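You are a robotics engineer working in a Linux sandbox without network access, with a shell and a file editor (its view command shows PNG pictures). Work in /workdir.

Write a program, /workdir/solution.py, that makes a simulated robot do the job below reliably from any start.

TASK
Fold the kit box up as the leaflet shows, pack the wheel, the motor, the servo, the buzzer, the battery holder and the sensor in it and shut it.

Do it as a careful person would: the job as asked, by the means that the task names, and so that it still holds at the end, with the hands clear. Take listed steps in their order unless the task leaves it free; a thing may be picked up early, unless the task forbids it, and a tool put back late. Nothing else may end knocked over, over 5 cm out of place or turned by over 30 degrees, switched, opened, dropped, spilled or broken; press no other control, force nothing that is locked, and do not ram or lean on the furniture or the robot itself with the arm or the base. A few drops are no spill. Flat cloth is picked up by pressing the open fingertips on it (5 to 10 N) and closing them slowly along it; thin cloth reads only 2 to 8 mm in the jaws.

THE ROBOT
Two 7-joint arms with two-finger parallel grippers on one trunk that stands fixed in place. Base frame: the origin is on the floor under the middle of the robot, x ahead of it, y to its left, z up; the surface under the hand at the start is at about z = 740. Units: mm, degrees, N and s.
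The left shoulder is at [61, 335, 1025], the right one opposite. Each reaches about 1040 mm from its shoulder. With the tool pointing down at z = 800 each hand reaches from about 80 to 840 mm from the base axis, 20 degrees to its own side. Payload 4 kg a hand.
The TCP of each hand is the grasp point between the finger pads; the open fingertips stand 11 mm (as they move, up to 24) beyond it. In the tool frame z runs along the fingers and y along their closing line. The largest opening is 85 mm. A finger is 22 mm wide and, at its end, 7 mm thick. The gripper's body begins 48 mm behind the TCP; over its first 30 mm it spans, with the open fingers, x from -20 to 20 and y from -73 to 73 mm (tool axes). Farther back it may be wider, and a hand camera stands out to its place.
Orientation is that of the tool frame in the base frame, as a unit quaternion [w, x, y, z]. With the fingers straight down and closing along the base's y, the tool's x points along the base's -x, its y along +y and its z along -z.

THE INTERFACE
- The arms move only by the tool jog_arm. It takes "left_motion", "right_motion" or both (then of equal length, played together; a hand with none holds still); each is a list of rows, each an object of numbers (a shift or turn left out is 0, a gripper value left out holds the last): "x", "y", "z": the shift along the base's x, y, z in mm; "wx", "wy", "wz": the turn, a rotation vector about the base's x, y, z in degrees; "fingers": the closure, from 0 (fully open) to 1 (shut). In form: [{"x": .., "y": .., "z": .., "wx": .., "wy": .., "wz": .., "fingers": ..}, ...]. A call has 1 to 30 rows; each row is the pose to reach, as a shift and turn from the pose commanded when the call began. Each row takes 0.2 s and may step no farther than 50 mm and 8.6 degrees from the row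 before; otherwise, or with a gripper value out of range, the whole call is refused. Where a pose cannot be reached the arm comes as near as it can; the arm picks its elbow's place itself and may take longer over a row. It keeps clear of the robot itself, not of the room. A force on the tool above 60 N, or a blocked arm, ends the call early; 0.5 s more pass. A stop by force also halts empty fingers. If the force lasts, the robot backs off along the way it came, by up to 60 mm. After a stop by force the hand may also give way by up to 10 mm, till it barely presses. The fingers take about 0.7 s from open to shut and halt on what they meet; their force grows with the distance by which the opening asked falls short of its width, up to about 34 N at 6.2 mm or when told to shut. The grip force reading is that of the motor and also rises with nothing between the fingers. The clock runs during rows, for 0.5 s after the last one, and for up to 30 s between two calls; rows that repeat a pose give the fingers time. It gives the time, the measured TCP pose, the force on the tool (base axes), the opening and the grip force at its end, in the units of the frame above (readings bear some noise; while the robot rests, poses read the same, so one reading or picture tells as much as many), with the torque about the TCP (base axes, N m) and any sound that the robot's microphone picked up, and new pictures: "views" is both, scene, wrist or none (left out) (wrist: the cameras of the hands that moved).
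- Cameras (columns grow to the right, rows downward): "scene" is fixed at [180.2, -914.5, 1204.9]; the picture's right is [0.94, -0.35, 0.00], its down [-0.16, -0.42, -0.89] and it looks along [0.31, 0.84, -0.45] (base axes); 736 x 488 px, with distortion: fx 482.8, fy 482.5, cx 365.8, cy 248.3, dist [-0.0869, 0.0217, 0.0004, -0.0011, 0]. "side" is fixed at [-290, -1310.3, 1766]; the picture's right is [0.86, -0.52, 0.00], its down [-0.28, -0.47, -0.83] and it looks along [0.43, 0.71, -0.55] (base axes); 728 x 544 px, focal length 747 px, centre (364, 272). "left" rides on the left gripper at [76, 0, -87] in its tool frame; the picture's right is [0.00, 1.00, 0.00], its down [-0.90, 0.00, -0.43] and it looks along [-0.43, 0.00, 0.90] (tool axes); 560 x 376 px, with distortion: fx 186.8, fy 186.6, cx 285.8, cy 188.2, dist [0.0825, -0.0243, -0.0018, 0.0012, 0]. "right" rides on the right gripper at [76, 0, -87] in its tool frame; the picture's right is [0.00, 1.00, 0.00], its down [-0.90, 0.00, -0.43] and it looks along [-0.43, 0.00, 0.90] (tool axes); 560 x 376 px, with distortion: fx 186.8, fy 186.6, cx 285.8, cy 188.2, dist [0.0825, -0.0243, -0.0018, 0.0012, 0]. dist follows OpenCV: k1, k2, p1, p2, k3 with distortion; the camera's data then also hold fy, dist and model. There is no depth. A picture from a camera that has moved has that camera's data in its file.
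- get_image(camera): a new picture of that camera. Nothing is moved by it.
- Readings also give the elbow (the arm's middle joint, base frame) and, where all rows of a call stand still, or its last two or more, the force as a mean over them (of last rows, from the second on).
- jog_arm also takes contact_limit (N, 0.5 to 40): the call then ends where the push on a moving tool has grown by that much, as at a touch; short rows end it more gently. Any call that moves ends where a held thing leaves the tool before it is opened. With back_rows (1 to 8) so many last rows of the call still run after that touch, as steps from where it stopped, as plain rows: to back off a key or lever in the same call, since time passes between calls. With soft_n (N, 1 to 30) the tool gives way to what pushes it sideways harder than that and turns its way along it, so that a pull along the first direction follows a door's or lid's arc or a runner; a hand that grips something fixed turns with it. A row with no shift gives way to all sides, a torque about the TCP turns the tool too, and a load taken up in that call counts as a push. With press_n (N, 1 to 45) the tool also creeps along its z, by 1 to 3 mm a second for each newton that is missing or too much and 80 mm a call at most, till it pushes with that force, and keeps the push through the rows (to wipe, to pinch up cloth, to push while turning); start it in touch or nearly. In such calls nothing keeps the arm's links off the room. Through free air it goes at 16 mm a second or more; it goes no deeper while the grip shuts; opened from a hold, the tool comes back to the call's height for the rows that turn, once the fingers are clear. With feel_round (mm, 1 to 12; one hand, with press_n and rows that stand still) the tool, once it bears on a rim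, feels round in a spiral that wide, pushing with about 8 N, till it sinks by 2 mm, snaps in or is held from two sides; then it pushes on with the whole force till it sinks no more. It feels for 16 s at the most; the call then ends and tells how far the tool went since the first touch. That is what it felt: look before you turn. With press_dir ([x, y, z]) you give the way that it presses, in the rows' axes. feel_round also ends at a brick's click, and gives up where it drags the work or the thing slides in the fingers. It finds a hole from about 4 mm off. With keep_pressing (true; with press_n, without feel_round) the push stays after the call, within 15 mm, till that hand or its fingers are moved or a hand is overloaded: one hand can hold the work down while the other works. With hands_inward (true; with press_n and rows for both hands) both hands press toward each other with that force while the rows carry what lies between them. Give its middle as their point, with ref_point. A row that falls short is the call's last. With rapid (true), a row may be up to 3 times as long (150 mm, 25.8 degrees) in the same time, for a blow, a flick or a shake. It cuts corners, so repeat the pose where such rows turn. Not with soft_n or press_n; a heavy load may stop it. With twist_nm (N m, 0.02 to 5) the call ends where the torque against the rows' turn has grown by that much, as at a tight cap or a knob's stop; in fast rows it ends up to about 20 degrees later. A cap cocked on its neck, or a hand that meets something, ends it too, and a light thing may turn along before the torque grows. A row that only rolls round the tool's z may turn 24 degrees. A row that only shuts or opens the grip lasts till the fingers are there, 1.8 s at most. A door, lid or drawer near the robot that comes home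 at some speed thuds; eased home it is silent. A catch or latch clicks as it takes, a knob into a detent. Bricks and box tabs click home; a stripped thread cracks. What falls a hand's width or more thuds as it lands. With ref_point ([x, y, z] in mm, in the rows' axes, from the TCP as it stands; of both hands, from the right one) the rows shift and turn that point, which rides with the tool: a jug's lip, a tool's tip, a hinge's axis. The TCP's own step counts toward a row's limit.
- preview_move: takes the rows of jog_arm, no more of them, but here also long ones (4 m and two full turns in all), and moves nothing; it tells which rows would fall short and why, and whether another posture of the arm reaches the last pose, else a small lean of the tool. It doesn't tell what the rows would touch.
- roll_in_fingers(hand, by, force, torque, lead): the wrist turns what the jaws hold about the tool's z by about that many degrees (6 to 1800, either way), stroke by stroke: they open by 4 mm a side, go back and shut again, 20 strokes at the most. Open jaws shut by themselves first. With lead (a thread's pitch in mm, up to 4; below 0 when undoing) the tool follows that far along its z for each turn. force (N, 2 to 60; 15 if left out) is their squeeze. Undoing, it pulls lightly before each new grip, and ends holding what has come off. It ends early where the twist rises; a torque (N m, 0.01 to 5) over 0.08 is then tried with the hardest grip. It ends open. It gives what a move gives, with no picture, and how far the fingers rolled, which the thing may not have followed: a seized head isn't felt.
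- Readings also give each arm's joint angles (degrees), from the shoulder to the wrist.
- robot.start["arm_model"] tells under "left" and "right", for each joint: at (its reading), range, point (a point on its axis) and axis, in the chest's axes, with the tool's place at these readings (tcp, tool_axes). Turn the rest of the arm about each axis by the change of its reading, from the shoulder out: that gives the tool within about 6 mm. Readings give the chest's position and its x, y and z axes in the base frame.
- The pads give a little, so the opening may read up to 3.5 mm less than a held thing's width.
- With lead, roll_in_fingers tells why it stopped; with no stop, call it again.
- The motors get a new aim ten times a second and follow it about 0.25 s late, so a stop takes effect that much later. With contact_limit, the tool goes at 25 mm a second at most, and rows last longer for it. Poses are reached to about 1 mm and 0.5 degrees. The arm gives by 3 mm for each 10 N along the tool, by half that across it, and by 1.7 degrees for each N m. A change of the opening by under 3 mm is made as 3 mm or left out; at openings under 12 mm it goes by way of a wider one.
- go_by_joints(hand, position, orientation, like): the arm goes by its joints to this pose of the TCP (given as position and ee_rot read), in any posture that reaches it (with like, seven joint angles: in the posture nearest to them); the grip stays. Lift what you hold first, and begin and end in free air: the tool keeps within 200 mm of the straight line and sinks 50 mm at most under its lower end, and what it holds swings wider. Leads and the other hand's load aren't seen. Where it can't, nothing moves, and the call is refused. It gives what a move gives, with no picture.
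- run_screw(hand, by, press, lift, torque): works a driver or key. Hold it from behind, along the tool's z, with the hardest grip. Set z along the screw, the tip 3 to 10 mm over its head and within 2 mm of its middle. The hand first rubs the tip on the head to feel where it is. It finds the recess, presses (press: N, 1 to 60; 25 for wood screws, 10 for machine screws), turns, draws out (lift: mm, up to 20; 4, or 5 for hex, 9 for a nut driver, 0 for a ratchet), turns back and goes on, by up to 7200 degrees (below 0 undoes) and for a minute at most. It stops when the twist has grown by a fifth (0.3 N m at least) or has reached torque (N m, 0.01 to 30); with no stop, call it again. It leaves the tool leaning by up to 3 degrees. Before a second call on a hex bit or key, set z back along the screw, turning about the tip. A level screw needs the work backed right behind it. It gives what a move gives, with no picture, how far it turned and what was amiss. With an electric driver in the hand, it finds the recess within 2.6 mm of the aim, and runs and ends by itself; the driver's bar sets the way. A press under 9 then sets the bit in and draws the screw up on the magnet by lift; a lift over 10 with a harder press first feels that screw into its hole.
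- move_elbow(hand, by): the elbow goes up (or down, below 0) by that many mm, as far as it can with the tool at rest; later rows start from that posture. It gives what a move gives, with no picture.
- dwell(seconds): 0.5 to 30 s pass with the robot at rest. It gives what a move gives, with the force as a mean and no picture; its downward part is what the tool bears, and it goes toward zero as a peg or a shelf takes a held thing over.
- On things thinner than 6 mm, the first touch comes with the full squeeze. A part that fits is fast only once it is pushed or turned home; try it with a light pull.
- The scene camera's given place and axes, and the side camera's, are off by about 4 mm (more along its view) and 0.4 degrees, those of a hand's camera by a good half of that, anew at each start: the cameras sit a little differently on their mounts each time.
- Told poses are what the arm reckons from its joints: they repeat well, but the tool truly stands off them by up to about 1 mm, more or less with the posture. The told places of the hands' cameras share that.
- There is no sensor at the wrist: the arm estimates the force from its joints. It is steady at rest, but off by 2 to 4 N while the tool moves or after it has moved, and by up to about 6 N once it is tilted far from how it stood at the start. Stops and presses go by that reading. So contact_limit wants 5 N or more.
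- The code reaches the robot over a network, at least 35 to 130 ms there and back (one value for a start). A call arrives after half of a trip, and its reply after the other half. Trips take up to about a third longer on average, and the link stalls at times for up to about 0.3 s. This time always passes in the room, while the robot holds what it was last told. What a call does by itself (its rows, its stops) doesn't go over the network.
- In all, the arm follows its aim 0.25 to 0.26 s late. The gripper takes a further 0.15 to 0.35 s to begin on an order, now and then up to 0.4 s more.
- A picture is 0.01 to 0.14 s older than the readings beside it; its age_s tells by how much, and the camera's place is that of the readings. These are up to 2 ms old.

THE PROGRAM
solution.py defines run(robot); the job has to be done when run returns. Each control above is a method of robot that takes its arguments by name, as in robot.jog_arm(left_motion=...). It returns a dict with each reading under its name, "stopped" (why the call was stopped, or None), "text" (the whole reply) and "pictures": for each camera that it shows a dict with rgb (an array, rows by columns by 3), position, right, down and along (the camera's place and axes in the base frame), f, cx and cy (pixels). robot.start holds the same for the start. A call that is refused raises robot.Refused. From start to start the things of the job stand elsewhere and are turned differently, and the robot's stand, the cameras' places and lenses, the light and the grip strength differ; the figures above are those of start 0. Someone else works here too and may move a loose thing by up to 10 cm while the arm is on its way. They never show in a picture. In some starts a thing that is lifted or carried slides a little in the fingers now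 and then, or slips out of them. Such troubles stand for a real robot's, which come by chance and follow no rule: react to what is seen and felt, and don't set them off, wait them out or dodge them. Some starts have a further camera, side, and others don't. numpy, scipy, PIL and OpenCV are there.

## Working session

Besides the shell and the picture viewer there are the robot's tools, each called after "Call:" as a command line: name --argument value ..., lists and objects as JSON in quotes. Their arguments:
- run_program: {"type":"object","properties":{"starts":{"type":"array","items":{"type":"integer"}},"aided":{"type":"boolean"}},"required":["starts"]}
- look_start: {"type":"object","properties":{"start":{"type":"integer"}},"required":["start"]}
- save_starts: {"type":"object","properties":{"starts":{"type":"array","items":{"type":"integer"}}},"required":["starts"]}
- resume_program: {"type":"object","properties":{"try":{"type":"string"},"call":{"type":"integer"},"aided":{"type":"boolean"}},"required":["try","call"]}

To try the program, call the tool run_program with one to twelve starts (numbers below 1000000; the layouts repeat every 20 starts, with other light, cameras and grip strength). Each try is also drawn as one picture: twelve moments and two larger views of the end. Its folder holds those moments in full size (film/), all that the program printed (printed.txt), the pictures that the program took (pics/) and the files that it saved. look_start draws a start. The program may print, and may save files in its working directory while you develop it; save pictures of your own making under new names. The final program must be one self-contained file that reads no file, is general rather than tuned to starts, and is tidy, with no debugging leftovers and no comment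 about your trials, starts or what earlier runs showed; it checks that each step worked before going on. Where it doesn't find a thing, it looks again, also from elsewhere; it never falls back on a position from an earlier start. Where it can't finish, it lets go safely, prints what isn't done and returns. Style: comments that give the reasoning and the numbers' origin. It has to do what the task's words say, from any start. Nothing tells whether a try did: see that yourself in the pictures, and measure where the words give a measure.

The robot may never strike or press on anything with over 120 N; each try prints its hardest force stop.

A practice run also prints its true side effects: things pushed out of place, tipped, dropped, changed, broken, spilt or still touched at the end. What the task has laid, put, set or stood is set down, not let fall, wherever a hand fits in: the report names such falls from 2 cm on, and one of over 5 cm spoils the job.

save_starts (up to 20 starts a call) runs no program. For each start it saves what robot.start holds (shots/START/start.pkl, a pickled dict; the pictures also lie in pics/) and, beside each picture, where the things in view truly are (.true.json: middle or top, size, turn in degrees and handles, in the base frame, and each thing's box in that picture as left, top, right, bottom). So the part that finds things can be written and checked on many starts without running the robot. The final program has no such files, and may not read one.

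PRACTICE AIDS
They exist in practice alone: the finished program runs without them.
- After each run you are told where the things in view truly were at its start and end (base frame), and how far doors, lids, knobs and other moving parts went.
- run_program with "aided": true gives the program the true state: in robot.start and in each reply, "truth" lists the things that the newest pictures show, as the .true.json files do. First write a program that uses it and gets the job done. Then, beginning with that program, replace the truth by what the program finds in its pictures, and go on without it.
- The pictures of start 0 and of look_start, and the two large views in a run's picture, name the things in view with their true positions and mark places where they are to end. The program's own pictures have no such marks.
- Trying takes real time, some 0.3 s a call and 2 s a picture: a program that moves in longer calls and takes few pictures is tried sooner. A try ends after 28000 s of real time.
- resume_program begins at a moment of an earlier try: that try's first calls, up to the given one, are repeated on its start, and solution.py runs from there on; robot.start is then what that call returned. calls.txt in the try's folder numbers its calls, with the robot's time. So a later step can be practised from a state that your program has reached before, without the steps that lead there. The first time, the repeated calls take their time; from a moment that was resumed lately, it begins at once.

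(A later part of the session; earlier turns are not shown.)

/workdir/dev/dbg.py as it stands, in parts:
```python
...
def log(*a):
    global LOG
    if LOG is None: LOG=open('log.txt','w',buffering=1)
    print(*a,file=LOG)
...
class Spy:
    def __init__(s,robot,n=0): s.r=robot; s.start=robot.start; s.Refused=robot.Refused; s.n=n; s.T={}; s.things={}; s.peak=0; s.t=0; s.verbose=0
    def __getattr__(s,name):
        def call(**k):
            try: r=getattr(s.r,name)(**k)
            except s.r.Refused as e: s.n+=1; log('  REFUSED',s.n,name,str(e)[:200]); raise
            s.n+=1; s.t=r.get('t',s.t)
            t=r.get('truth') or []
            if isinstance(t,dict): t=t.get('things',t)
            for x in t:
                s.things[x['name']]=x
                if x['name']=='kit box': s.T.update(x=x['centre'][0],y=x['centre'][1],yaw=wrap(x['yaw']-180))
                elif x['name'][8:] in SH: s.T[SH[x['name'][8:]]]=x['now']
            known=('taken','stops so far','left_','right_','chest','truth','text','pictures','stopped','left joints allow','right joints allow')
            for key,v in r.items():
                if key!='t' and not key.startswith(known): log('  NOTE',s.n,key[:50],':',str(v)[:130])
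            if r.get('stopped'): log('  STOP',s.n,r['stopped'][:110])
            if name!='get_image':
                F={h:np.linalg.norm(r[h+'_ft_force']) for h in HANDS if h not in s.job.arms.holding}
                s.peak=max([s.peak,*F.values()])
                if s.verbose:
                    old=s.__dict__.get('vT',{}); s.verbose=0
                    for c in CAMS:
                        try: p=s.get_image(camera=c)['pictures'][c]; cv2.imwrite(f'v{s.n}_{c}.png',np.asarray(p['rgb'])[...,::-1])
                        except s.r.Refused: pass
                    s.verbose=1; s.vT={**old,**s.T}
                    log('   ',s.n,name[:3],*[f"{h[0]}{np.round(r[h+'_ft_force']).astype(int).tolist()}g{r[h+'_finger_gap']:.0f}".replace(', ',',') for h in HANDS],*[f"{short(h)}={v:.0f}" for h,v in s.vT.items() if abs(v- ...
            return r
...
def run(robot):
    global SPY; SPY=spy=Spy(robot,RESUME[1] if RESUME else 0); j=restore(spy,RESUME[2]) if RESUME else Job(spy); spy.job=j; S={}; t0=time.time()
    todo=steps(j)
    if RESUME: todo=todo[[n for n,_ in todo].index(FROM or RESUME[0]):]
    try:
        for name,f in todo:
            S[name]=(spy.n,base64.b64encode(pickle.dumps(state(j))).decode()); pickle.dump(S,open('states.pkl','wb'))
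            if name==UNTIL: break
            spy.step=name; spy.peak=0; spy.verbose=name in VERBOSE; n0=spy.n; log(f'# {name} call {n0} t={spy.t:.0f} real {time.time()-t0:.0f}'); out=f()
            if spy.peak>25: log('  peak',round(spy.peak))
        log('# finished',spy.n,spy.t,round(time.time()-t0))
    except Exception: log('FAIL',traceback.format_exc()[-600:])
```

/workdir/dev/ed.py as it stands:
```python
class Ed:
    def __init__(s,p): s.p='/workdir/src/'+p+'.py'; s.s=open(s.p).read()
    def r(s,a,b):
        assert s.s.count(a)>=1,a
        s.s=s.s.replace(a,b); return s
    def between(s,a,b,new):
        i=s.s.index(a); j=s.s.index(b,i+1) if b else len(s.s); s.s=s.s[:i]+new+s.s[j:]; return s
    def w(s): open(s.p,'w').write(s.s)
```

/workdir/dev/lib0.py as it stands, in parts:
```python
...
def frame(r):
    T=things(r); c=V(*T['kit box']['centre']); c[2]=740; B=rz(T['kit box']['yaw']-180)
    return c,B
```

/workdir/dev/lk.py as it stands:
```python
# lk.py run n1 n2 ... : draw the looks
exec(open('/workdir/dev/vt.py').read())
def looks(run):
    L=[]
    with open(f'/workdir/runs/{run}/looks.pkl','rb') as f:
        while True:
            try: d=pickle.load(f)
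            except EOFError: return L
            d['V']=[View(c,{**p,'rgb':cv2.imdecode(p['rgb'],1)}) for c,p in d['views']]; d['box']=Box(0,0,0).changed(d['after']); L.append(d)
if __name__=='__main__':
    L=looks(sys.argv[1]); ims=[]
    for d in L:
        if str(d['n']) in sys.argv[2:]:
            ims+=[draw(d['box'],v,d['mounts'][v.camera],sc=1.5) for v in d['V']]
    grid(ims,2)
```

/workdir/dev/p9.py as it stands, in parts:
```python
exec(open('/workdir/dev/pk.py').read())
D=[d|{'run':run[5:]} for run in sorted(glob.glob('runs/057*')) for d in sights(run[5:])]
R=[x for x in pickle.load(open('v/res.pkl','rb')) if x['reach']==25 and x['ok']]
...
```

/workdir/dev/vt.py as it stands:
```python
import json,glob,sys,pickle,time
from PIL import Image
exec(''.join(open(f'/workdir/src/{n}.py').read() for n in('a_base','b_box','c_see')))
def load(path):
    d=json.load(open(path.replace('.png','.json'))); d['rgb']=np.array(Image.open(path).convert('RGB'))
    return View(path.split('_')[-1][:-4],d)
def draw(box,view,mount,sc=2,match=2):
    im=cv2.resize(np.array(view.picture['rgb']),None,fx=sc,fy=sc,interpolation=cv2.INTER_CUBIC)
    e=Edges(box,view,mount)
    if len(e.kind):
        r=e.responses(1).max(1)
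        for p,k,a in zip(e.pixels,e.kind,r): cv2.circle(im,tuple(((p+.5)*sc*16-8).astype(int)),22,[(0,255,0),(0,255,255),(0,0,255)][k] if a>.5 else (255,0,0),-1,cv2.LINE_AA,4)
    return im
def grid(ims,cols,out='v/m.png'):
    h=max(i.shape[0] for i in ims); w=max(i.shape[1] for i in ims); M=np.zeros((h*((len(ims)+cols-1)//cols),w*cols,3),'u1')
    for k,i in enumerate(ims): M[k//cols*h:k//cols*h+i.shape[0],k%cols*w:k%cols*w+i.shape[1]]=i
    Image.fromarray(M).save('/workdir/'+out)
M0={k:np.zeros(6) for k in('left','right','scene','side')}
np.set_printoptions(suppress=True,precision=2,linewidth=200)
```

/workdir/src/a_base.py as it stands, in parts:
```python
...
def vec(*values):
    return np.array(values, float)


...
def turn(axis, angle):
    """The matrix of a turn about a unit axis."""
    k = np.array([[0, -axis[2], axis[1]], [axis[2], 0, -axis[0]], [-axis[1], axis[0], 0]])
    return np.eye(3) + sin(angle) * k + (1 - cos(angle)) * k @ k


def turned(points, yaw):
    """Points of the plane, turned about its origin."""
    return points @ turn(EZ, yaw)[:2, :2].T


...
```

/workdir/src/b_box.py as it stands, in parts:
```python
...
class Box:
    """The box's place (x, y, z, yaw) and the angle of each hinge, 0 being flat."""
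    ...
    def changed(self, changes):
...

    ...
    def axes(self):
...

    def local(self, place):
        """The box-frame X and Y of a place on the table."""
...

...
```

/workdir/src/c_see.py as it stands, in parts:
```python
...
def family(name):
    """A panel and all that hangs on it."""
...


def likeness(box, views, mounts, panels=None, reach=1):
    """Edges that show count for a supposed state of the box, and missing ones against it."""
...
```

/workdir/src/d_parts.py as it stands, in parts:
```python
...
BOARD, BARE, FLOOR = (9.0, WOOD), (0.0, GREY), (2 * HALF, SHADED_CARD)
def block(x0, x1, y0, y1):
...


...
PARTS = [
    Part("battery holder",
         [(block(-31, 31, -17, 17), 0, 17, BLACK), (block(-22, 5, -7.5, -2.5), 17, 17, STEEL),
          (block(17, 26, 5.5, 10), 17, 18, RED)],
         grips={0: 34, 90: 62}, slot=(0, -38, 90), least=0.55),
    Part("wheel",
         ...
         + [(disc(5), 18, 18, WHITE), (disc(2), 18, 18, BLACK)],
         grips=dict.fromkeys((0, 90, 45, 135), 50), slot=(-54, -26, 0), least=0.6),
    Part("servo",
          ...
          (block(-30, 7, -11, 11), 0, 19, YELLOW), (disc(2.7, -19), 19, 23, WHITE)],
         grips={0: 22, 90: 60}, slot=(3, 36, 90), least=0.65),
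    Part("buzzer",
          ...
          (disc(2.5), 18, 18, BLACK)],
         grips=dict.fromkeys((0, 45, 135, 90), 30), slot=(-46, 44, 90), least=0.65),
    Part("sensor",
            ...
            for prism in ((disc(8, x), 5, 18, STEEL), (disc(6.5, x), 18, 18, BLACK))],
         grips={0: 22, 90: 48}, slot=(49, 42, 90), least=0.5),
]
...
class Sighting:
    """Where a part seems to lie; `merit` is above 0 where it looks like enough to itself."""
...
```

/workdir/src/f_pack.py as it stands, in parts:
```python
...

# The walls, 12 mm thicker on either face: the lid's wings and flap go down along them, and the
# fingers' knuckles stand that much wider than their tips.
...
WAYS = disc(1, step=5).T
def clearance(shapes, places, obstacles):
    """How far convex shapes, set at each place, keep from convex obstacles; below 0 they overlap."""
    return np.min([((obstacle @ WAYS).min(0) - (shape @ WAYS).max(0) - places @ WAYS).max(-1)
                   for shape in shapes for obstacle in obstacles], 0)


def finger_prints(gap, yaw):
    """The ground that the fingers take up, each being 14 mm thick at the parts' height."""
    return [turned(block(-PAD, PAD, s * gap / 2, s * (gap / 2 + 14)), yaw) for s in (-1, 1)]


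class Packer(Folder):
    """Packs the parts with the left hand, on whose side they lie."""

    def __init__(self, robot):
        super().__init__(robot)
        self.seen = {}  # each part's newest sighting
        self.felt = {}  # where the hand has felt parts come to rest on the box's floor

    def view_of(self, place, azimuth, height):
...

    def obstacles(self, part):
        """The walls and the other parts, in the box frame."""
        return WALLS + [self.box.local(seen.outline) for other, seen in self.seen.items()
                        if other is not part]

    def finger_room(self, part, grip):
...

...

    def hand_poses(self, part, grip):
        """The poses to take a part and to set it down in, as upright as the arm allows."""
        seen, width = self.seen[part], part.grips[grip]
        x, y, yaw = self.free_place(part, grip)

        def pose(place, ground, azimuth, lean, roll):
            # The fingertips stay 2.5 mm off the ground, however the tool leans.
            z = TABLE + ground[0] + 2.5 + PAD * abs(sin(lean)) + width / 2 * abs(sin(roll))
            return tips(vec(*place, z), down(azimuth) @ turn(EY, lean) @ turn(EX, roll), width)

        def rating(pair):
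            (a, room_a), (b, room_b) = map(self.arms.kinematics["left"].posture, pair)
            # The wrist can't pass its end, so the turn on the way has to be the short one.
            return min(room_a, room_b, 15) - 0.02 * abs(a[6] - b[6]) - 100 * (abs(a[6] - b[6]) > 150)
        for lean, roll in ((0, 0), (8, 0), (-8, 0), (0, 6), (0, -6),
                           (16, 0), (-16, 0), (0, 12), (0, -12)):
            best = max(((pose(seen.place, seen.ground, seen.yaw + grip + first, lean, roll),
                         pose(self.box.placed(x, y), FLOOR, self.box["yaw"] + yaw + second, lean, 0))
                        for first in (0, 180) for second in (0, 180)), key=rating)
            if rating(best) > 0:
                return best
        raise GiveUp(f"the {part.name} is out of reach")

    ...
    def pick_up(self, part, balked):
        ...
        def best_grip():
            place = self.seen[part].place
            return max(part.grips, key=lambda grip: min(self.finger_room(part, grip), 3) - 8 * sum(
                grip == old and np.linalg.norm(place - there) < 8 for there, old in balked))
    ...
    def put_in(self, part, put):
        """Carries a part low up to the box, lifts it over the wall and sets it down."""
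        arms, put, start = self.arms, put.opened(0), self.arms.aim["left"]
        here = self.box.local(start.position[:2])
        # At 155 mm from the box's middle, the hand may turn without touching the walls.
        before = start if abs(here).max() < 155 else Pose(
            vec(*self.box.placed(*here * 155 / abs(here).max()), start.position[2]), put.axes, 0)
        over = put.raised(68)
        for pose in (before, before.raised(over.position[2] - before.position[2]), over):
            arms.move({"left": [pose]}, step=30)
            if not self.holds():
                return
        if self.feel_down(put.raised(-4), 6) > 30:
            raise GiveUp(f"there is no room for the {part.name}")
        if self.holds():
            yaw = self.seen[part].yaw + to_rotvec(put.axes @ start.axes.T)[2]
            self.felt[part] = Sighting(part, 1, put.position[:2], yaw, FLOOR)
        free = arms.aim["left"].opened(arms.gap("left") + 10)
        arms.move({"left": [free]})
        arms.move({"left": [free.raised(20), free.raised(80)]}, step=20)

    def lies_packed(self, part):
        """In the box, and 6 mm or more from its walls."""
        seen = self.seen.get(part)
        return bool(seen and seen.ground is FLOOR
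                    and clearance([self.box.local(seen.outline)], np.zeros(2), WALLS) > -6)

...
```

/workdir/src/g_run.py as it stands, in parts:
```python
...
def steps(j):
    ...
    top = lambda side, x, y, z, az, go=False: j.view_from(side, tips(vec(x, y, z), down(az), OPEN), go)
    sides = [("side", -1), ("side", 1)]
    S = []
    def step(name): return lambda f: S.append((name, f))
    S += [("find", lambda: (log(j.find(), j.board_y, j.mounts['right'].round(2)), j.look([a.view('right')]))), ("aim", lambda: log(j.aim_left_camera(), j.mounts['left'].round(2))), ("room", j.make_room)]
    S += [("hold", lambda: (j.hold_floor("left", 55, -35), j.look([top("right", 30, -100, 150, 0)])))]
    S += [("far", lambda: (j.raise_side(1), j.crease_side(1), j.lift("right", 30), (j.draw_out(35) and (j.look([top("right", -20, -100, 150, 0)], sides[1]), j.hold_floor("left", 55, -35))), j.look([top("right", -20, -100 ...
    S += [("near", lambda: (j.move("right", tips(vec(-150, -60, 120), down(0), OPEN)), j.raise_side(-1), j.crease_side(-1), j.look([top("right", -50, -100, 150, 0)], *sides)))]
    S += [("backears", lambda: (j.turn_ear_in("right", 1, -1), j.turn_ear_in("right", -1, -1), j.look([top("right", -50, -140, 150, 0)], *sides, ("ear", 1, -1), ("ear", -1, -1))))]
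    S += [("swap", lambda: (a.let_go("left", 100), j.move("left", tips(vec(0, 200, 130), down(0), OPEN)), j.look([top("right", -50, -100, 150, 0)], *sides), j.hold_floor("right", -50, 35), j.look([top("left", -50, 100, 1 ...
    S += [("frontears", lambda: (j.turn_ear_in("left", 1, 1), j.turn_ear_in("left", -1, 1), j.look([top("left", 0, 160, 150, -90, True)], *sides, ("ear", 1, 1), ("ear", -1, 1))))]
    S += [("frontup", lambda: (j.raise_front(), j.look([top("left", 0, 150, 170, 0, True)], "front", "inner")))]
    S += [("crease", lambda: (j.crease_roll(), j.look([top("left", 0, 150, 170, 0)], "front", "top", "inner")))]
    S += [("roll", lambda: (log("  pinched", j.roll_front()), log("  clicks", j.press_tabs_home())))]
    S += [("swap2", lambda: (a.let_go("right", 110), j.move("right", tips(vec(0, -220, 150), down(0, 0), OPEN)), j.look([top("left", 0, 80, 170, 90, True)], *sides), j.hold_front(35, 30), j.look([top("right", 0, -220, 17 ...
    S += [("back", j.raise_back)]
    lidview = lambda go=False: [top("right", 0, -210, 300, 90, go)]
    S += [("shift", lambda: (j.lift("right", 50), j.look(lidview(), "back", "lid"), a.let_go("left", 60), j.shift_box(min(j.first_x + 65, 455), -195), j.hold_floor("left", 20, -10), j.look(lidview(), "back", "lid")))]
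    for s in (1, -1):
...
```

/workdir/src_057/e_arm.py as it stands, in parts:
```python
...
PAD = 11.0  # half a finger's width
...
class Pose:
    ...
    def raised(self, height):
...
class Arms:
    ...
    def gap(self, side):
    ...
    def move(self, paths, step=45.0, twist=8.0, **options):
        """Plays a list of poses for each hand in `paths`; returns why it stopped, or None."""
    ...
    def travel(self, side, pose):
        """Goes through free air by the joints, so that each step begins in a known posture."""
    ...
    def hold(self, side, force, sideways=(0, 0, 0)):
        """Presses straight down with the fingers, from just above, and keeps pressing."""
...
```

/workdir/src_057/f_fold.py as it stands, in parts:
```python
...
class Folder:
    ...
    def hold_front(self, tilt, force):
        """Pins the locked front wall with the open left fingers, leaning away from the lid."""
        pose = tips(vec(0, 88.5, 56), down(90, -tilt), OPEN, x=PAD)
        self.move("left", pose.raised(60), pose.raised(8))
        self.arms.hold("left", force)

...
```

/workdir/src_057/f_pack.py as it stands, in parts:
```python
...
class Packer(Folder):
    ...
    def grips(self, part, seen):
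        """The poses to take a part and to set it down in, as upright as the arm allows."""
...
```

View /workdir/v/m.png

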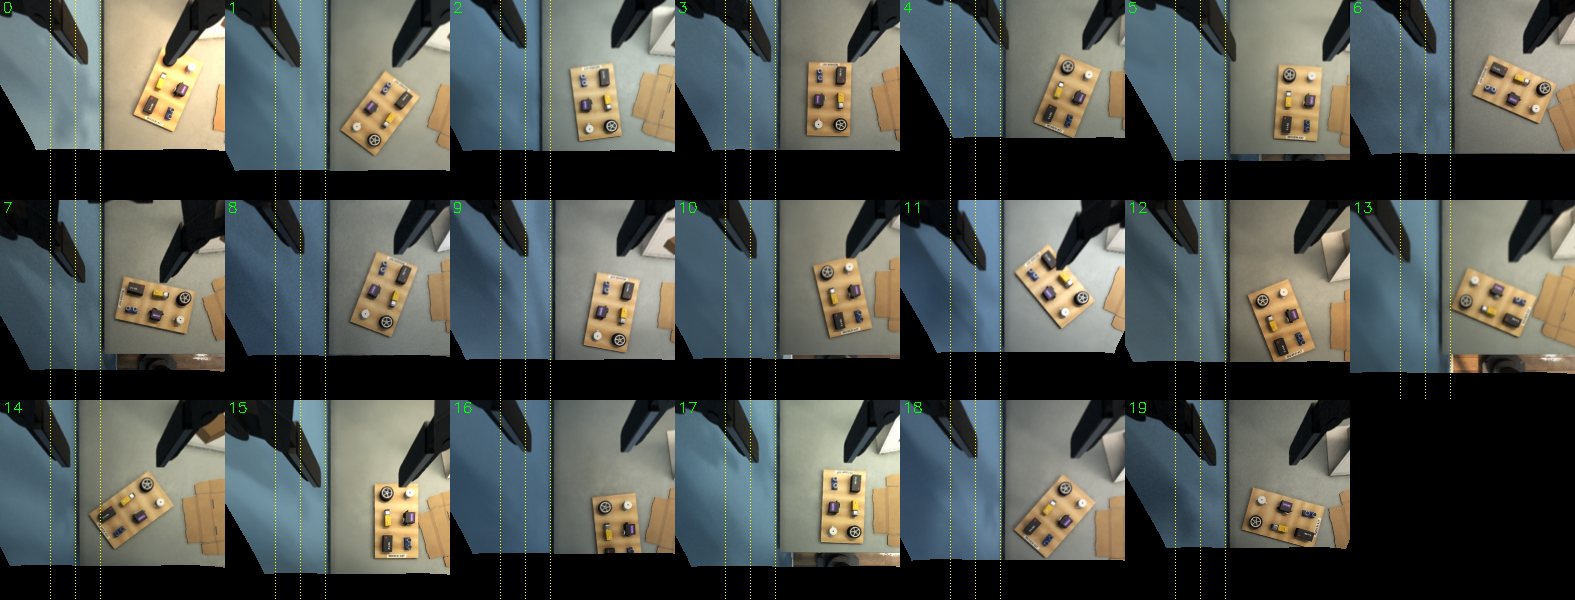

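```bash
cd /workdir && python3 - <<'E'
exec(open('/workdir/dev/ed.py').read())
e=Ed('f_pack')
e.between('# The walls, 12 mm','WAYS = ','''# The folded walls, seen from above.
WALLS = [block(-98, -95, -90, 93), block(95, 98, -90, 93), block(-98, 98, 84, 93),
         block(-98, 98, -93, -87)]
# Where to look for parts from, with the camera's azimuth: first over the board, last over the box.
LOOKOUTS = [(60, 380, 0), (0, 220, 0), (140, 400, -90), (-80, 400, -90), (0, 40, 0)]
''')
e.between('def finger_prints(','class Packer','''def finger_room(gap, yaw, places, others):
    """A finger is 13 mm thick at the parts' height, and 31 mm at the walls' top."""
    def prints(thickness):
        return [turned(block(-PAD, PAD, s * gap / 2, s * (gap / 2 + thickness)), yaw)
                for s in (-1, 1)]
    return np.minimum(clearance(prints(13), places, others), clearance(prints(31), places, WALLS))


''')
e.r('''    return np.min([((obstacle @ WAYS).min(0) - (shape @ WAYS).max(0) - places @ WAYS).max(-1)
                   for shape in shapes for obstacle in obstacles], 0)
''','''    return np.min([((obstacle @ WAYS).min(0) - (shape @ WAYS).max(0) - places @ WAYS).max(-1)
                   for shape in shapes for obstacle in obstacles], 0, initial=np.inf)
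''')
e.between('    def obstacles(','    def hand_poses(','''    def neighbours(self, part):
        """The other parts' outlines in the box frame."""
        return [self.box.local(seen.outline) for other, seen in self.seen.items() if other is not part]

    def grip_room(self, part, grip):
        seen = self.seen[part]
        return finger_room(part.grips[grip] + 16, seen.yaw + grip - self.box["yaw"],
                           self.box.local(seen.place), self.neighbours(part))

    def free_place(self, part, grip):
        """The place nearest a part's slot with room for it and the fingers, and the hand's turn."""
        places, others = np.mgrid[-70:71, -64:61].reshape(2, -1).T, self.neighbours(part)
        later = [vec(*other.slot[:2]) + turned(other.outline, other.slot[2])
                 for other in PARTS[PARTS.index(part) + 1:]]
        choices = []
        for yaw in (0, 90):
            body = [turned(part.outline, yaw - grip)]
            # The lid's wings and flap need 9 mm along the walls.
            room = np.min([finger_room(part.grips[grip] + 8, yaw, places, others),
                           clearance(body, places, others), clearance(body, places, WALLS) - 9], 0)
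            # A part is seen and set down to about 2 mm; less room than that costs dear.
            cost = (np.linalg.norm(places - part.slot[:2], axis=1) + 10 * np.maximum(2 - room, 0)
                    + 3 * np.maximum(2 - clearance(body, places, later), 0))
            choices.append((cost.min(), *places[cost.argmin()], yaw))
        return min(choices)[1:]

''')
e.r('self.finger_room(','self.grip_room(').r('arms.gap("left") + 10)','arms.gap("left") + 9)').r('np.zeros(2), WALLS) > -6)','np.zeros(2), WALLS) > 6)')
e.r('''        for lean, roll in ((0, 0), (8, 0)''','''
        def preference(pair):
            # The room's wall may stand as near as y = 480: the camera is best kept away from it.
            camera = pair[0].position + 76 * pair[0].axes[:, 0]
            return rating(pair) - 0.3 * max(camera[1] - 420, 0)
        for lean, roll in ((0, 0), (8, 0)''').r("for second in (0, 180)), key=rating)","for second in (0, 180)), key=preference)")
e.w()
Ed('d_parts').r('slot=(-54, -26, 0)','slot=(-54, -24, 0)').r('slot=(3, 36, 90)','slot=(4, 37, 90)').r('slot=(-46, 44, 90)','slot=(-42, 46, 90)').r('slot=(49, 42, 90)','slot=(47, 44, 90)').w()
Ed('f_fold').r('''        self.move("left", pose.raised(60), pose.raised(8))
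        self.arms.hold("left", force)''','''        self.travel("left", pose.raised(70))
        self.move("left", pose.raised(8))
        self.arms.hold("left", force)''').w()
s=open('/workdir/dev/dbg.py').read()
s=s.replace("                s.peak=max([s.peak,*F.values()])\n","                s.peak=max([s.peak,*F.values()]); s.elbow=max(s.elbow,r['left_elbow'][1])\n").replace("s.peak=0; s.t=0;","s.peak=0; s.elbow=0; s.t=0;").replace("spy.peak=0;","spy.peak=0; spy.elbow=0;").replace("            if spy.peak>25:","            if spy.elbow>340: log('  elbow',spy.elbow)\n            if spy.peak>25:").replace("log('   ',s.n,name[:3],","log('   ',s.n,name[:3],f\"e{r['left_elbow'][1]:.0f}\",")
open('/workdir/dev/dbg.py','w').write(s)
E
cat > dev/p13.py <<'E'
exec(''.join(open(f'/workdir/src/{n}.py').read() for n in('a_base','b_box','c_see','d_parts','e_arm','f_fold','f_pack')))
import time
j=Packer.__new__(Packer); j.box=Box(0,0,0); rng=np.random.default_rng(0)
for trial in range(6):
    j.seen={}; o=[]
    for p in PARTS:
        t0=time.time(); x,y,yaw=j.free_place(p,0); o.append((int(x),int(y),yaw))
        j.seen[p]=Sighting(p,1,vec(x,y)+rng.normal(0,1.5*(trial>0),2),yaw+180*rng.integers(2),FLOOR)
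    print(o,round(time.time()-t0,2))
E
python3 dev/p13.py
```

```text
Traceback (most recent call last):
  File "/workdir/dev/p13.py", line 7, in <module>
    t0=time.time(); x,y,yaw=j.free_place(p,0); o.append((int(x),int(y),yaw))
                            ~~~~~~~~~~~~^^^^^
  File "<string>", line 1334, in free_place
ValueError: setting an array element with a sequence. The requested array has an inhomogeneous shape after 1 dimensions. The detected shape was (3,) + inhomogeneous part.
```

```bash
cd /workdir && python3 - <<'E'
exec(open('/workdir/dev/ed.py').read())
e=Ed('f_pack')
e.between('    return np.min([((obstacle','def finger_room','''    room, reach = np.full(places.shape[:-1], np.inf), places @ WAYS
    for shape in shapes:
        for obstacle in obstacles:
            gaps = (obstacle @ WAYS).min(0) - (shape @ WAYS).max(0) - reach
            room = np.minimum(room, gaps.max(-1))
    return room


''').w()
E
python3 dev/p13.py; ./mkd "" shut 057_start0 pack-bat
```

```text
[(0, -38, 90), (-54, -24, 0), (53, -26, 0), (4, 37, 90), (-42, 46, 90), (47, 44, 90)] 0.3
[(0, -38, 90), (-54, -24, 0), (53, -26, 0), (4, 37, 90), (-42, 46, 90), (47, 44, 90)] 0.32
[(0, -38, 90), (-54, -24, 0), (53, -26, 0), (4, 37, 90), (-42, 46, 90), (47, 44, 90)] 0.32
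[(0, -38, 90), (-54, -24, 0), (53, -26, 0), (4, 37, 90), (-42, 46, 90), (47, 44, 90)] 0.28
[(0, -38, 90), (-54, -24, 0), (53, -26, 0), (4, 37, 90), (-42, 46, 90), (47, 44, 90)] 0.28
[(0, -38, 90), (-54, -24, 0), (53, -26, 0), (4, 37, 90), (-43, 46, 90), (47, 44, 90)] 0.35resume at call 271
```

Call:
resume_program --try "057_start0" --call 271 --aided true

```text
start 0: the program ran to its end; ended at 1027 s after 234 calls; force stops 0; side effects: none; picture: runs/059_start0/film.png
truly, at the start (base frame, mm): kit box middle [449.0, -160.0, 741.0], turned 172.0 degrees; wheel middle [654.0, 232.0, 758.0], turned -114.0 degrees; kit box inside top [449.0, -162.0, 743.0], turned 172.0 degrees; motor middle [569.0, 266.0, 760.0], turned -22.0 degrees; servo middle [537.0, 194.0, 759.0], turned -27.0 degrees; buzzer middle [620.0, 155.0, 758.0], turned -29.0 degrees; battery holder middle [481.0, 305.0, 758.0], turned -26.0 degrees; sensor middle [449.0, 231.0, 758.0], turned -21.0 degrees; kit box right front ear middle [343.0, -28.0, 741.0], turned to -0.0 degrees (shut 90.0, open 0.0); kit box front wall middle [465.0, -43.0, 741.0], turned to -0.0 degrees (shut 90.0, open 0.0); kit box wall top middle [469.0, -14.0, 741.0], turned to -0.0 degrees (shut 90.0, open 0.0); goods board middle [545.0, 233.0, 744.0], turned -114.0 degrees; kit box right side middle [327.0, -144.0, 741.0], turned to 0.0 degrees (shut 90.0, open 0.0); kit box inner wall middle [473.0, 16.0, 741.0], turned to -0.0 degrees (shut 90.0, open 0.0); kit box left front ear middle [586.0, -60.0, 741.0], turned to -0.0 degrees (shut 90.0, open 0.0); kit box right back ear middle [311.0, -261.0, 741.0], turned to 0.0 degrees (shut 90.0, open 0.0)
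truly, at the end (base frame, mm): kit box back wall middle [457.0, -211.0, 768.0], turned to 87.7 degrees (shut 90.0, open 0.0); kit box lid middle [457.0, -126.0, 794.0], turned to 92.8 degrees (shut 90.0, open 0.0); kit box wall top middle [457.0, -30.0, 794.0], turned to 92.4 degrees (shut 90.0, open 0.0); kit box left back ear middle [524.0, -207.0, 768.0], turned to 89.5 degrees (shut 90.0, open 0.0); kit box lid flap middle [457.0, -38.0, 771.0], turned to 86.9 degrees (shut 90.0, open 0.0); kit box front wall middle [457.0, -27.0, 768.0], turned to 89.5 degrees (shut 90.0, open 0.0); kit box inner wall middle [457.0, -34.0, 768.0], turned to 86.9 degrees (shut 90.0, open 0.0); kit box left front ear middle [524.0, -30.0, 768.0], turned to 89.6 degrees (shut 90.0, open 0.0); kit box right lid wing middle [366.0, -122.0, 773.0], turned to 93.6 degrees (shut 90.0, open 0.0); kit box left lid wing middle [548.0, -122.0, 773.0], turned to 91.6 degrees (shut 90.0, open 0.0); kit box right side middle [360.0, -119.0, 768.0], turned to 89.8 degrees (shut 90.0, open 0.0); kit box left side middle [554.0, -119.0, 768.0], turned to 89.7 degrees (shut 90.0, open 0.0); goods board middle [546.0, 233.0, 744.0], turned -114.0 degrees; box leaflet middle [854.0, -88.0, 873.0], turned -85.0 degrees
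truly, parts that move: kit box right front ear turns from 90 (shut) to 0 (open) degrees: -0 at the start, -0 to -0 on the way, -0 at the end; kit box front wall turns from 90 (shut) to 0 (open) degrees: -0 at the start, -0 to 90.5 on the way, 89.5 at the end; kit box wall top turns from 90 (shut) to 0 (open) degrees: -0 at the start, -0 to 92.4 on the way, 92.4 at the end; kit box right side turns from 90 (shut) to 0 (open) degrees: 0 at the start, 0 to 89.8 on the way, 89.8 at the end; kit box inner wall turns from 90 (shut) to 0 (open) degrees: -0 at the start, -0 to 87.3 on the way, 86.9 at the end; kit box left front ear turns from 90 (shut) to 0 (open) degrees: -0 at the start, -0 to 90 on the way, 89.6 at the end; kit box right back ear turns from 90 (shut) to 0 (open) degrees: 0 at the start, 0 to 90 on the way, 89.5 at the end; kit box left side turns from 90 (shut) to 0 (open) degrees: 89.7 at the start, 89.7 to 89.7 on the way, 89.7 at the end
```

```bash
cd /workdir && ./lg 150 | grep -v -E "see .*(r120|r280)|gap|row 19"
```

```text
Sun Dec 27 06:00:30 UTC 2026
=== runs/059_start0
# pack-bat call 271 t=0 real 0
  STOP 285 stopped in row 7 (left hand): the held thing left the tool; the commanded pose is now the measured one
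  look 290 456,-118,-0.0 d[0.2, 2.0, 0.0] err[0.0, 1.9, -0.0] q0.77 (flap 59) (ear+- 86) (ear++ 90)
  see 290 bat r100 0.33 [459.0, -91.0] g3 err[-0.9, 0.0],1 z3 tilt0 in box [3.0, 27.0]
  look 308 456,-118,-0.0 d[-0.1, -0.3, -0.0] err[-0.1, 1.6, -0.0] q0.78 (ear+- 86) (ear++ 90)
  see 308 bat r100 0.24 [455.0, -158.0] g3 err[0.4, -0.4],-1 z3 tilt0 in box [-1.0, -40.0]
# pack-whe call 308 t=699 real 93
  look 326 456,-118,-0.1 d[0.2, 0.1, -0.0] err[0.1, 1.7, -0.1] q0.77 (flap 59) (ear+- 86) (ear++ 90)
  see 326 whe r100 0.19 [400.0, -142.0] g3 err[0.4, 0.4],1 z3 tilt0 in box [-56.0, -24.0]
# pack-ser call 326 t=755 real 127
  look 344 456,-118,-0.0 d[0.1, 0.1, 0.0] err[0.2, 1.7, -0.0] q0.76 (flap 59) (ear+- 86) (ear++ 90)
  see 344 ser r100 0.15 [508.0, -145.0] g3 err[-0.9, 0.4],1 z3 tilt0 in box [52.0, -26.0]
# pack-mot call 344 t=797 real 153
  look 362 456,-118,-0.0 d[0.2, -0.1, 0.0] err[0.4, 1.7, -0.0] q0.76 (flap 59) (ear+- 86) (ear++ 90)
  see 362 mot r100 0.27 [461.0, -85.0] g3 err[0.6, -0.1],-1 z3 tilt0 in box [4.0, 34.0]
# pack-buz call 362 t=845 real 186
  look 380 456,-118,-0.0 d[-0.4, -0.2, -0.0] err[0.0, 1.5, -0.0] q0.78 (flap 59) (ear+- 86) (ear++ 90)
  see 380 buz r100 0.28 [415.0, -72.0] g3 err[0.3, -0.2],-1 z3 tilt0 in box [-41.0, 46.0]
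# pack-sen call 380 t=892 real 215
  look 401 456,-118,-0.0 d[0.3, 0.2, 0.0] err[0.3, 1.7, -0.0] q0.77 (flap 59) (ear+- 86) (ear++ 90)
  see 401 sen r100 0.39 [504.0, -75.0] g3 err[-0.4, 0.7],0 z3 tilt0 in box [47.0, 44.0]
# pack-all call 401 t=945 real 251
  look 404 456,-118,-0.0 d[-0.0, -0.1, 0.0] err[0.3, 1.6, -0.0] q0.78 (ear+- 86)
  see 404 bat r100 0.21 [455.0, -158.0] g3 err[0.4, -0.0],-1 z3 tilt0 in box [-1.0, -40.0]
  see 404 whe r100 0.19 [401.0, -142.0] g3 err[0.3, 0.3],1 z3 tilt0 in box [-56.0, -24.0]
  see 404 ser r100 0.16 [508.0, -145.0] g3 err[-0.8, 0.3],2 z3 tilt0 in box [52.0, -26.0]
  see 404 mot r100 0.26 [461.0, -85.0] g3 err[0.7, -0.3],0 z3 tilt0 in box [4.0, 34.0]
  see 404 buz r100 0.28 [415.0, -72.0] g3 err[0.2, 0.1],-2 z3 tilt0 in box [-41.0, 46.0]
  see 404 sen r100 0.40 [504.0, -75.0] g3 err[-0.3, 0.7],0 z3 tilt0 in box [47.0, 44.0]
# shut call 404 t=948 real 259
    407 go_ e146 l[0,-2,1]g85 r[0,1,-1]g0 x=456 y=-120 yaw=0 top=92 inner=87 front=90 ear++=90 side-=90 side+=90 flap=59 ear+-=86 ear--=86
    410 jog e144 l[0,0,1]g85 r[0,1,-1]g0
    413 jog e144 l[0,-1,1]g85 r[0,1,-1]g0
  look 414 456,-121,0.1 d[-0.5, -2.2, 0.1] err[-0.3, -0.6, 0.1] q0.91 back=17 lid=25 (flap 59) (ear+- 86) (ear++ 90)
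    417 go_ e259 l[2,-2,2]g85 r[0,1,-2]g0
    420 jog e259 l[2,-2,2]g85 r[0,1,-2]g0
    423 jog e253 l[2,-1,2]g85 r[0,1,-2]g0
    426 jog e253 l[0,2,25]g86 r[0,1,-2]g0
    429 jog e253 l[0,0,25]g86 r[0,1,-2]g0
    432 jog e253 l[1,0,25]g86 r[0,1,-2]g0
    435 go_ e253 l[0,0,25]g86 r[0,1,-2]g0
    438 jog e253 l[1,0,25]g86 r[-1,1,-2]g0
    441 jog e253 l[1,0,25]g86 r[-1,1,-3]g0 lid=26
    444 jog e253 l[1,0,25]g86 r[-1,0,-2]g0 lid=42 back=58 wing-=94 wing+=92
    447 jog e253 l[1,0,25]g86 r[1,-1,-3]g0 back=69
    450 jog e253 l[1,0,25]g86 r[0,-2,-2]g0 ear--=89 lid=44 back=81
    453 jog e253 l[1,0,25]g86 r[0,0,-1]g0 lid=46 back=86
    456 jog e253 l[1,0,25]g86 r[-1,-1,1]g40 lid=48 back=90
    459 jog e253 l[1,0,24]g86 r[-2,0,2]g80 lid=60
    462 jog e254 l[0,1,27]g86 r[-1,-1,0]g68 lid=64
    465 jog e254 l[3,0,0]g85 r[-1,-2,3]g68 flap=57 ear+-=90 lid=62
    468 jog e284 l[1,-1,1]g85 r[-1,0,0]g68 lid=64
    471 jog e283 l[1,-1,0]g85 r[0,-1,1]g68 lid=69
    474 jog e255 l[3,4,3]g85 r[0,-3,2]g68 y=-121 flap=93 lid=75 back=86
  STOP 475 stopped in row 6 (right hand): the held thing left the tool; the commanded pose is now the measured one
    477 jog e256 l[2,0,4]g85 r[0,-2,0]g66 lid=79
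    480 jog e257 l[2,0,4]g85 r[1,-3,2]g66 lid=82
    483 jog e257 l[2,-1,4]g85 r[1,-1,2]g66 lid=86
    486 jog e279 l[3,0,2]g85 r[1,-2,2]g66
    489 jog e279 l[3,-1,2]g85 r[0,-1,1]g71 flap=90 lid=89
    492 jog e137 l[2,0,3]g85 r[1,0,0]g71
    495 jog e135 l[2,-2,4]g85 r[1,-1,-1]g71 flap=87 lid=93
    498 jog e153 l[2,0,1]g85 r[1,-1,0]g71
    501 jog e154 l[2,-1,1]g85 r[0,0,-1]g71
# press call 501 t=1015 real 354
  look 505 457,-118,0.0 d[1.1, 2.3, -0.1] err[-0.2, 0.7, 0.0] q0.90 back=88/88 lid=91/93 (inner 87) (flap 87) (ear-- 90) (ear+- 90) (ear++ 90)
# finished 505 1027.1 359
```

View /workdir/runs/059_start0/film.png

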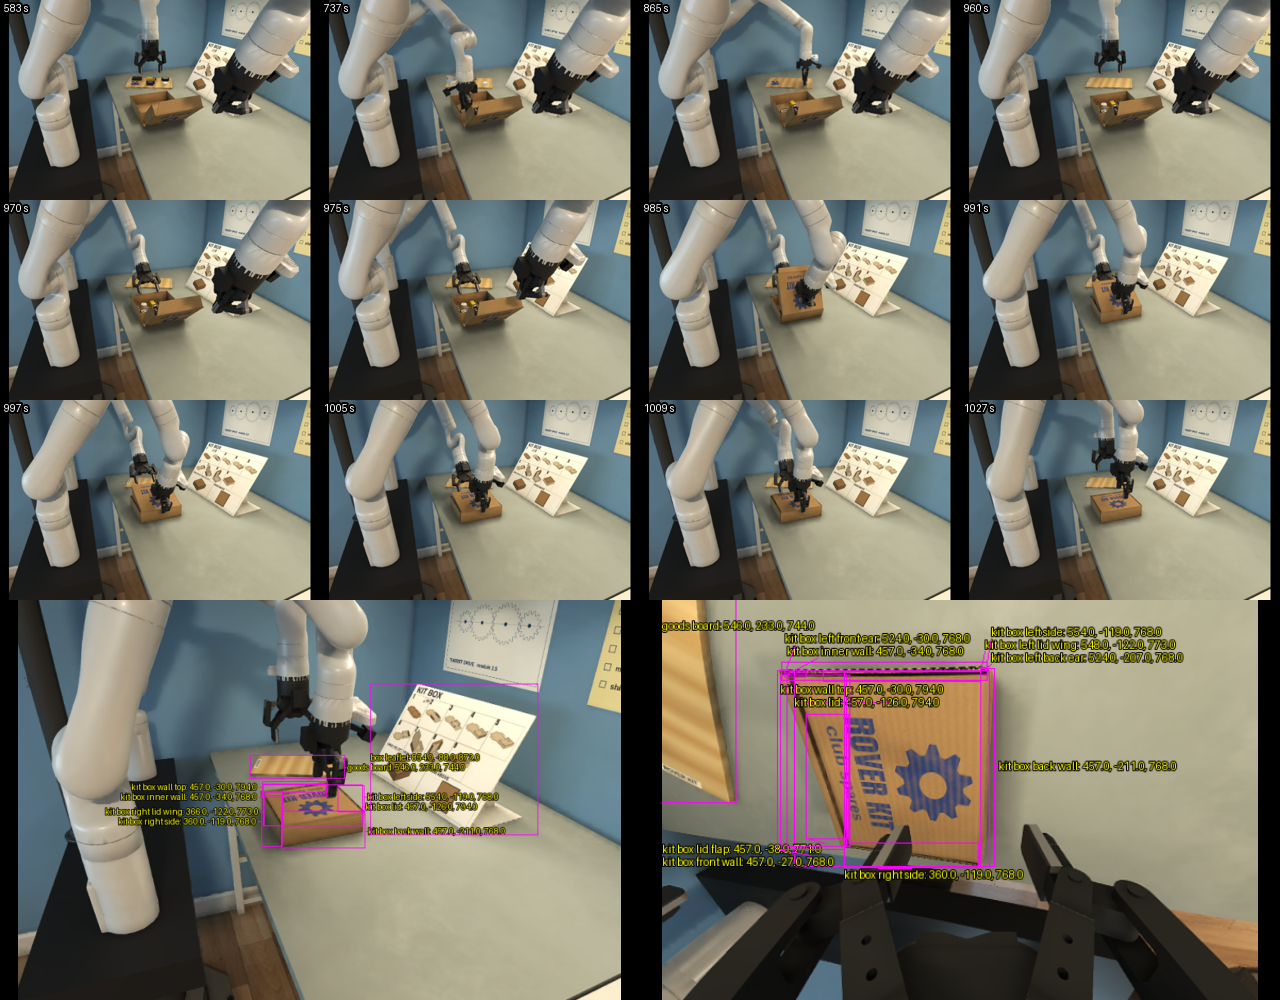

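```bash
cd /workdir && cat > dev/h1.py <<'E'
import sys; sys.argv=sys.argv[:1]+['x']; __name__='m'
exec(open('/workdir/dev/lk.py').read())
from multiprocessing import Pool
cv2.setNumThreads(1)
def short(k): return k if isinstance(k,str) else k[0]+''.join('+' if x>0 else '-' for x in k[1:])
W={'hold':[('side',1),('side',-1)],'far':[('side',1),('side',-1)],'near':[('side',-1),('ear',1,-1),('ear',-1,-1)],'backears':[('ear',1,-1),('ear',-1,-1)],'swap':[('ear',1,1),('ear',-1,1),'front'],'frontears':[('ear',1,1),('ear',-1,1),'front'],'frontup':['front','top'],'crease':['front','top'],'swap2':['front','back'],'shift':['back','lid',('wing',1),('wing',-1),'flap'],'wing1':[('wing',1)],'pinch1':[('wing',1),('wing',-1)],'wing-1':[('wing',-1)],'pinch-1':[('wing',1),('wing',-1),'flap'],'flap':['flap',('wing',1),('wing',-1)]}
def work(run):
    out={}; cnt={}
    for d in looks(run):
        k=cnt[d['step']]=cnt.get(d['step'],0)+1
        if d['step']=='far': k=1
        for h in W.get(d['step'],[]):
            A=np.arange(-24 if h[0]=='ear' else -6,130,6); S=np.array([likeness(d['box'].changed({h:a}),d['V'],d['mounts'],family(h),2) for a in A]); b=A[S.argmax()]
            out.setdefault((d['step'],k,short(h)),[]).append(f"{b}({S.max():.0f}/{S[abs(A-b)>20].max():.0f})")
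    return out
with Pool(2) as P: R=P.map(work,[r[5:] for r in sorted(glob.glob('runs/057*'))])
for key in R[0]: print(*key,'\t',*[r.get(key,['-'])[-1] for r in R])
E
time python3 dev/h1.py
```

```text
Traceback (most recent call last):
  File "/workdir/dev/h1.py", line 16, in <module>
    with Pool(2) as P: R=P.map(work,[r[5:] for r in sorted(glob.glob('runs/057*'))])
                         ~~~~~^^^^^^^^^^^^^^^^^^^^^^^^^^^^^^^^^^^^^^^^^^^^^^^^^^^^^^
_pickle.PicklingError: Can't pickle <function work at 0x7fcd783a2700>: import of module 'm' failed

real	0m0.783s
user	0m0.748s
sys	0m0.135s
```

```bash
cd /workdir && sed -i "s/^if __name__=='__main__':/if sys.argv[0].endswith('lk.py'):/" dev/lk.py && sed -i 1d dev/h1.py && time python3 dev/h1.py
```

```text
hold 1 side+ 	 0(39/16) 0(42/19) 0(41/18) 0(42/19) 0(42/17) 0(40/17) 0(42/18) 0(40/16)
hold 1 side- 	 0(22/2) 0(28/8) -6(29/8) -6(27/8) 0(29/6) 0(24/6) -6(27/7) -6(22/6)
far 1 side+ 	 84(13/5) 108(1/-2) 90(26/9) 60(3/2) 90(-1/-3) 90(15/1) 84(1/-2) 102(-1/-4)
far 1 side- 	 0(38/8) 0(38/8) 6(39/9) -6(38/8) -6(39/8) 0(37/8) -6(38/8) 0(38/7)
near 1 side- 	 84(22/3) 84(15/1) 84(24/3) 90(29/1) 90(27/4) 90(22/0) 90(25/1) 90(29/1)
near 1 ear+- 	 6(2/1) 24(1/1) 18(2/0) 84(1/1) 84(2/1) 24(1/1) 18(2/1) 6(1/1)
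near 1 ear-- 	 -6(9/1) -6(9/2) -6(8/3) -18(8/2) -6(9/1) -6(9/0) -18(8/2) -6(8/0)
backears 1 ear+- 	 78(5/2) 84(5/1) 84(6/1) 84(4/1) 84(6/2) 84(4/1) 84(6/1) 84(6/1)
backears 1 ear-- 	 84(8/2) 84(8/2) 84(8/3) 84(8/2) 84(8/2) 84(8/2) 84(8/3) 84(8/2)
swap 1 ear++ 	 -24(0/-0) -6(0/-1) 126(1/0) -24(0/-0) 0(0/0) 126(1/0) 126(0/0) 126(0/0)
swap 1 ear-+ 	 -12(6/-2) -6(8/-2) -12(6/-1) -18(8/-1) -12(6/-2) -12(7/-3) -18(8/-2) -18(8/-3)
swap 1 front 	 0(23/-10) 0(34/-2) 0(27/-4) 0(32/-7) 0(22/-10) 0(20/-7) 0(23/-7) 0(16/-10)
swap 2 ear++ 	 90(4/1) 90(3/0) 90(2/0) 90(4/0) 90(4/0) 90(2/0) 90(4/0) 90(4/0)
swap 2 ear-+ 	 -6(9/3) -6(9/3) -6(8/3) -18(8/3) -6(8/3) -6(8/3) -18(8/3) -18(8/3)
swap 2 front 	 0(33/6) 0(38/8) 0(21/-3) 0(36/5) 0(40/6) 0(27/-1) 0(38/8) 0(32/2)
frontears 1 ear++ 	 84(5/1) 84(6/2) 84(4/0) 84(4/1) 84(4/2) 90(5/0) 84(5/2) 84(6/3)
frontears 1 ear-+ 	 90(6/1) 90(6/0) 90(6/1) 84(6/1) 84(5/-1) 90(6/-0) 84(6/1) 90(6/1)
frontears 1 front 	 0(36/-3) 0(35/-5) 0(21/-5) 0(37/-4) 0(40/-4) 0(28/-4) 0(42/-5) 0(36/-3)
frontup 1 front 	 48(20/1) 48(30/-2) 48(20/-1) 48(21/-5) 48(18/-3) 48(21/0) 48(19/0) 48(25/-2)
frontup 1 top 	 0(20/1) 0(23/5) 0(14/-6) 0(17/6) 0(21/-1) 0(16/5) 0(22/8) 0(18/6)
crease 1 front 	 36(8/6) 30(28/1) 30(16/-5) 36(9/-4) 36(8/-2) 30(13/-5) 30(26/-0) 30(19/-1)
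crease 1 top 	 48(19/5) 48(24/-0) 60(19/17) 48(16/6) 60(16/13) 48(11/8) 48(21/-2) 48(20/-4)
swap2 1 front 	 84(36/17) 90(44/15) 84(39/12) 84(37/17) 90(40/17) 84(41/9) 84(25/1) 90(21/1)
swap2 1 back 	 0(54/-11) 0(53/-16) 0(47/-11) 0(50/-12) 0(59/-12) 0(50/-9) 0(43/-11) 0(81/-19)
swap2 2 front 	 -6(0/0) -6(0/0) -6(0/0) -6(0/0) -6(0/0) -6(0/0) -6(0/0) -6(0/0)
swap2 2 back 	 0(107/-5) 0(111/-7) 0(105/-1) 0(110/-6) 0(110/-9) 0(109/0) 0(110/-7) 0(106/-7)
shift 1 back 	 126(-8/-10) 120(-8/-8) 42(10/0) 126(-7/-11) 126(-9/-11) 90(-3/-5) 42(62/-6) 42(69/-2)
shift 1 lid 	 24(-14/-16) 24(11/-24) 30(2/-21) 24(6/-24) 30(-4/-24) 30(-2/-25) 30(-2/-23) 30(46/-27)
shift 1 wing+ 	 0(24/0) 0(24/-1) 0(24/0) 0(24/0) 0(24/1) 0(24/-0) 0(24/-0) 0(24/-1)
shift 1 wing- 	 0(9/-3) 0(21/-3) 6(12/-0) 0(17/-2) 6(17/-2) 0(16/-1) 0(9/-1) 0(13/-1)
shift 1 flap 	 0(22/7) 0(27/9) 0(22/7) 0(27/9) 0(26/6) 0(25/-8) 0(25/7) 0(26/5)
shift 2 back 	 42(60/-8) 42(3/-7) 42(61/-0) 42(76/-7) 42(80/-8) 42(74/-5) 42(45/-8) 42(64/-3)
shift 2 lid 	 48(-5/-15) 24(71/-8) 48(-3/-14) 24(35/-9) 24(5/-6) 24(-7/-9) 24(8/-23) 30(13/-26)
shift 2 wing+ 	 0(24/1) 0(24/-1) 0(24/2) 0(24/-0) 0(24/-1) 0(23/-0) 0(24/-0) 0(24/-1)
shift 2 wing- 	 6(9/-2) 6(24/1) 0(9/2) 6(19/2) 6(24/-1) 0(18/-1) 6(7/-1) 6(11/-2)
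shift 2 flap 	 0(23/-7) -6(28/-3) 0(23/-2) -6(28/8) -6(28/4) 0(27/5) 0(25/7) 0(23/-9)
wing1 1 wing+ 	 72(8/1) 66(11/11) 90(19/16) 90(16/14) 90(10/5) 90(18/14) 72(9/2) 90(12/8)
pinch1 1 wing+ 	 90(6/4) 90(12/2) 84(8/4) 90(9/5) 90(9/6) 90(8/4) 90(11/2) 90(4/2)
pinch1 1 wing- 	 0(9/0) 6(24/2) 6(10/-0) 6(18/-1) 6(24/-2) 0(19/-2) 0(8/1) 0(10/-1)
wing-1 1 wing- 	 90(9/7) 90(13/10) 90(11/10) 96(13/10) 96(11/6) 102(12/10) 90(10/9) 96(12/9)
pinch-1 1 wing+ 	 114(5/2) 90(12/4) 84(6/3) 90(5/3) 90(11/5) 90(9/4) 90(12/2) 96(9/2)
pinch-1 1 wing- 	 96(9/-1) 90(13/3) 90(9/5) 90(12/4) 96(12/3) 90(13/0) 96(10/2) 96(10/2)
pinch-1 1 flap 	 -6(21/3) -6(26/6) 0(20/5) -6(27/6) 0(25/4) 0(24/-4) 0(11/7) 0(22/3)
flap 1 flap 	 60(19/8) 60(21/12) 60(21/10) 60(27/11) 54(27/10) 60(27/8) 54(22/10) 60(20/9)
flap 1 wing+ 	 126(8/5) 90(10/10) 90(10/10) 126(9/9) 90(8/8) 90(12/6) 90(8/7) 126(9/9)
flap 1 wing- 	 6(8/8) 84(13/12) 90(6/5) 96(13/11) 90(12/9) 96(12/8) 6(10/10) 96(10/10)
real	0m24.318s
user	0m44.180s
sys	0m0.656s
```

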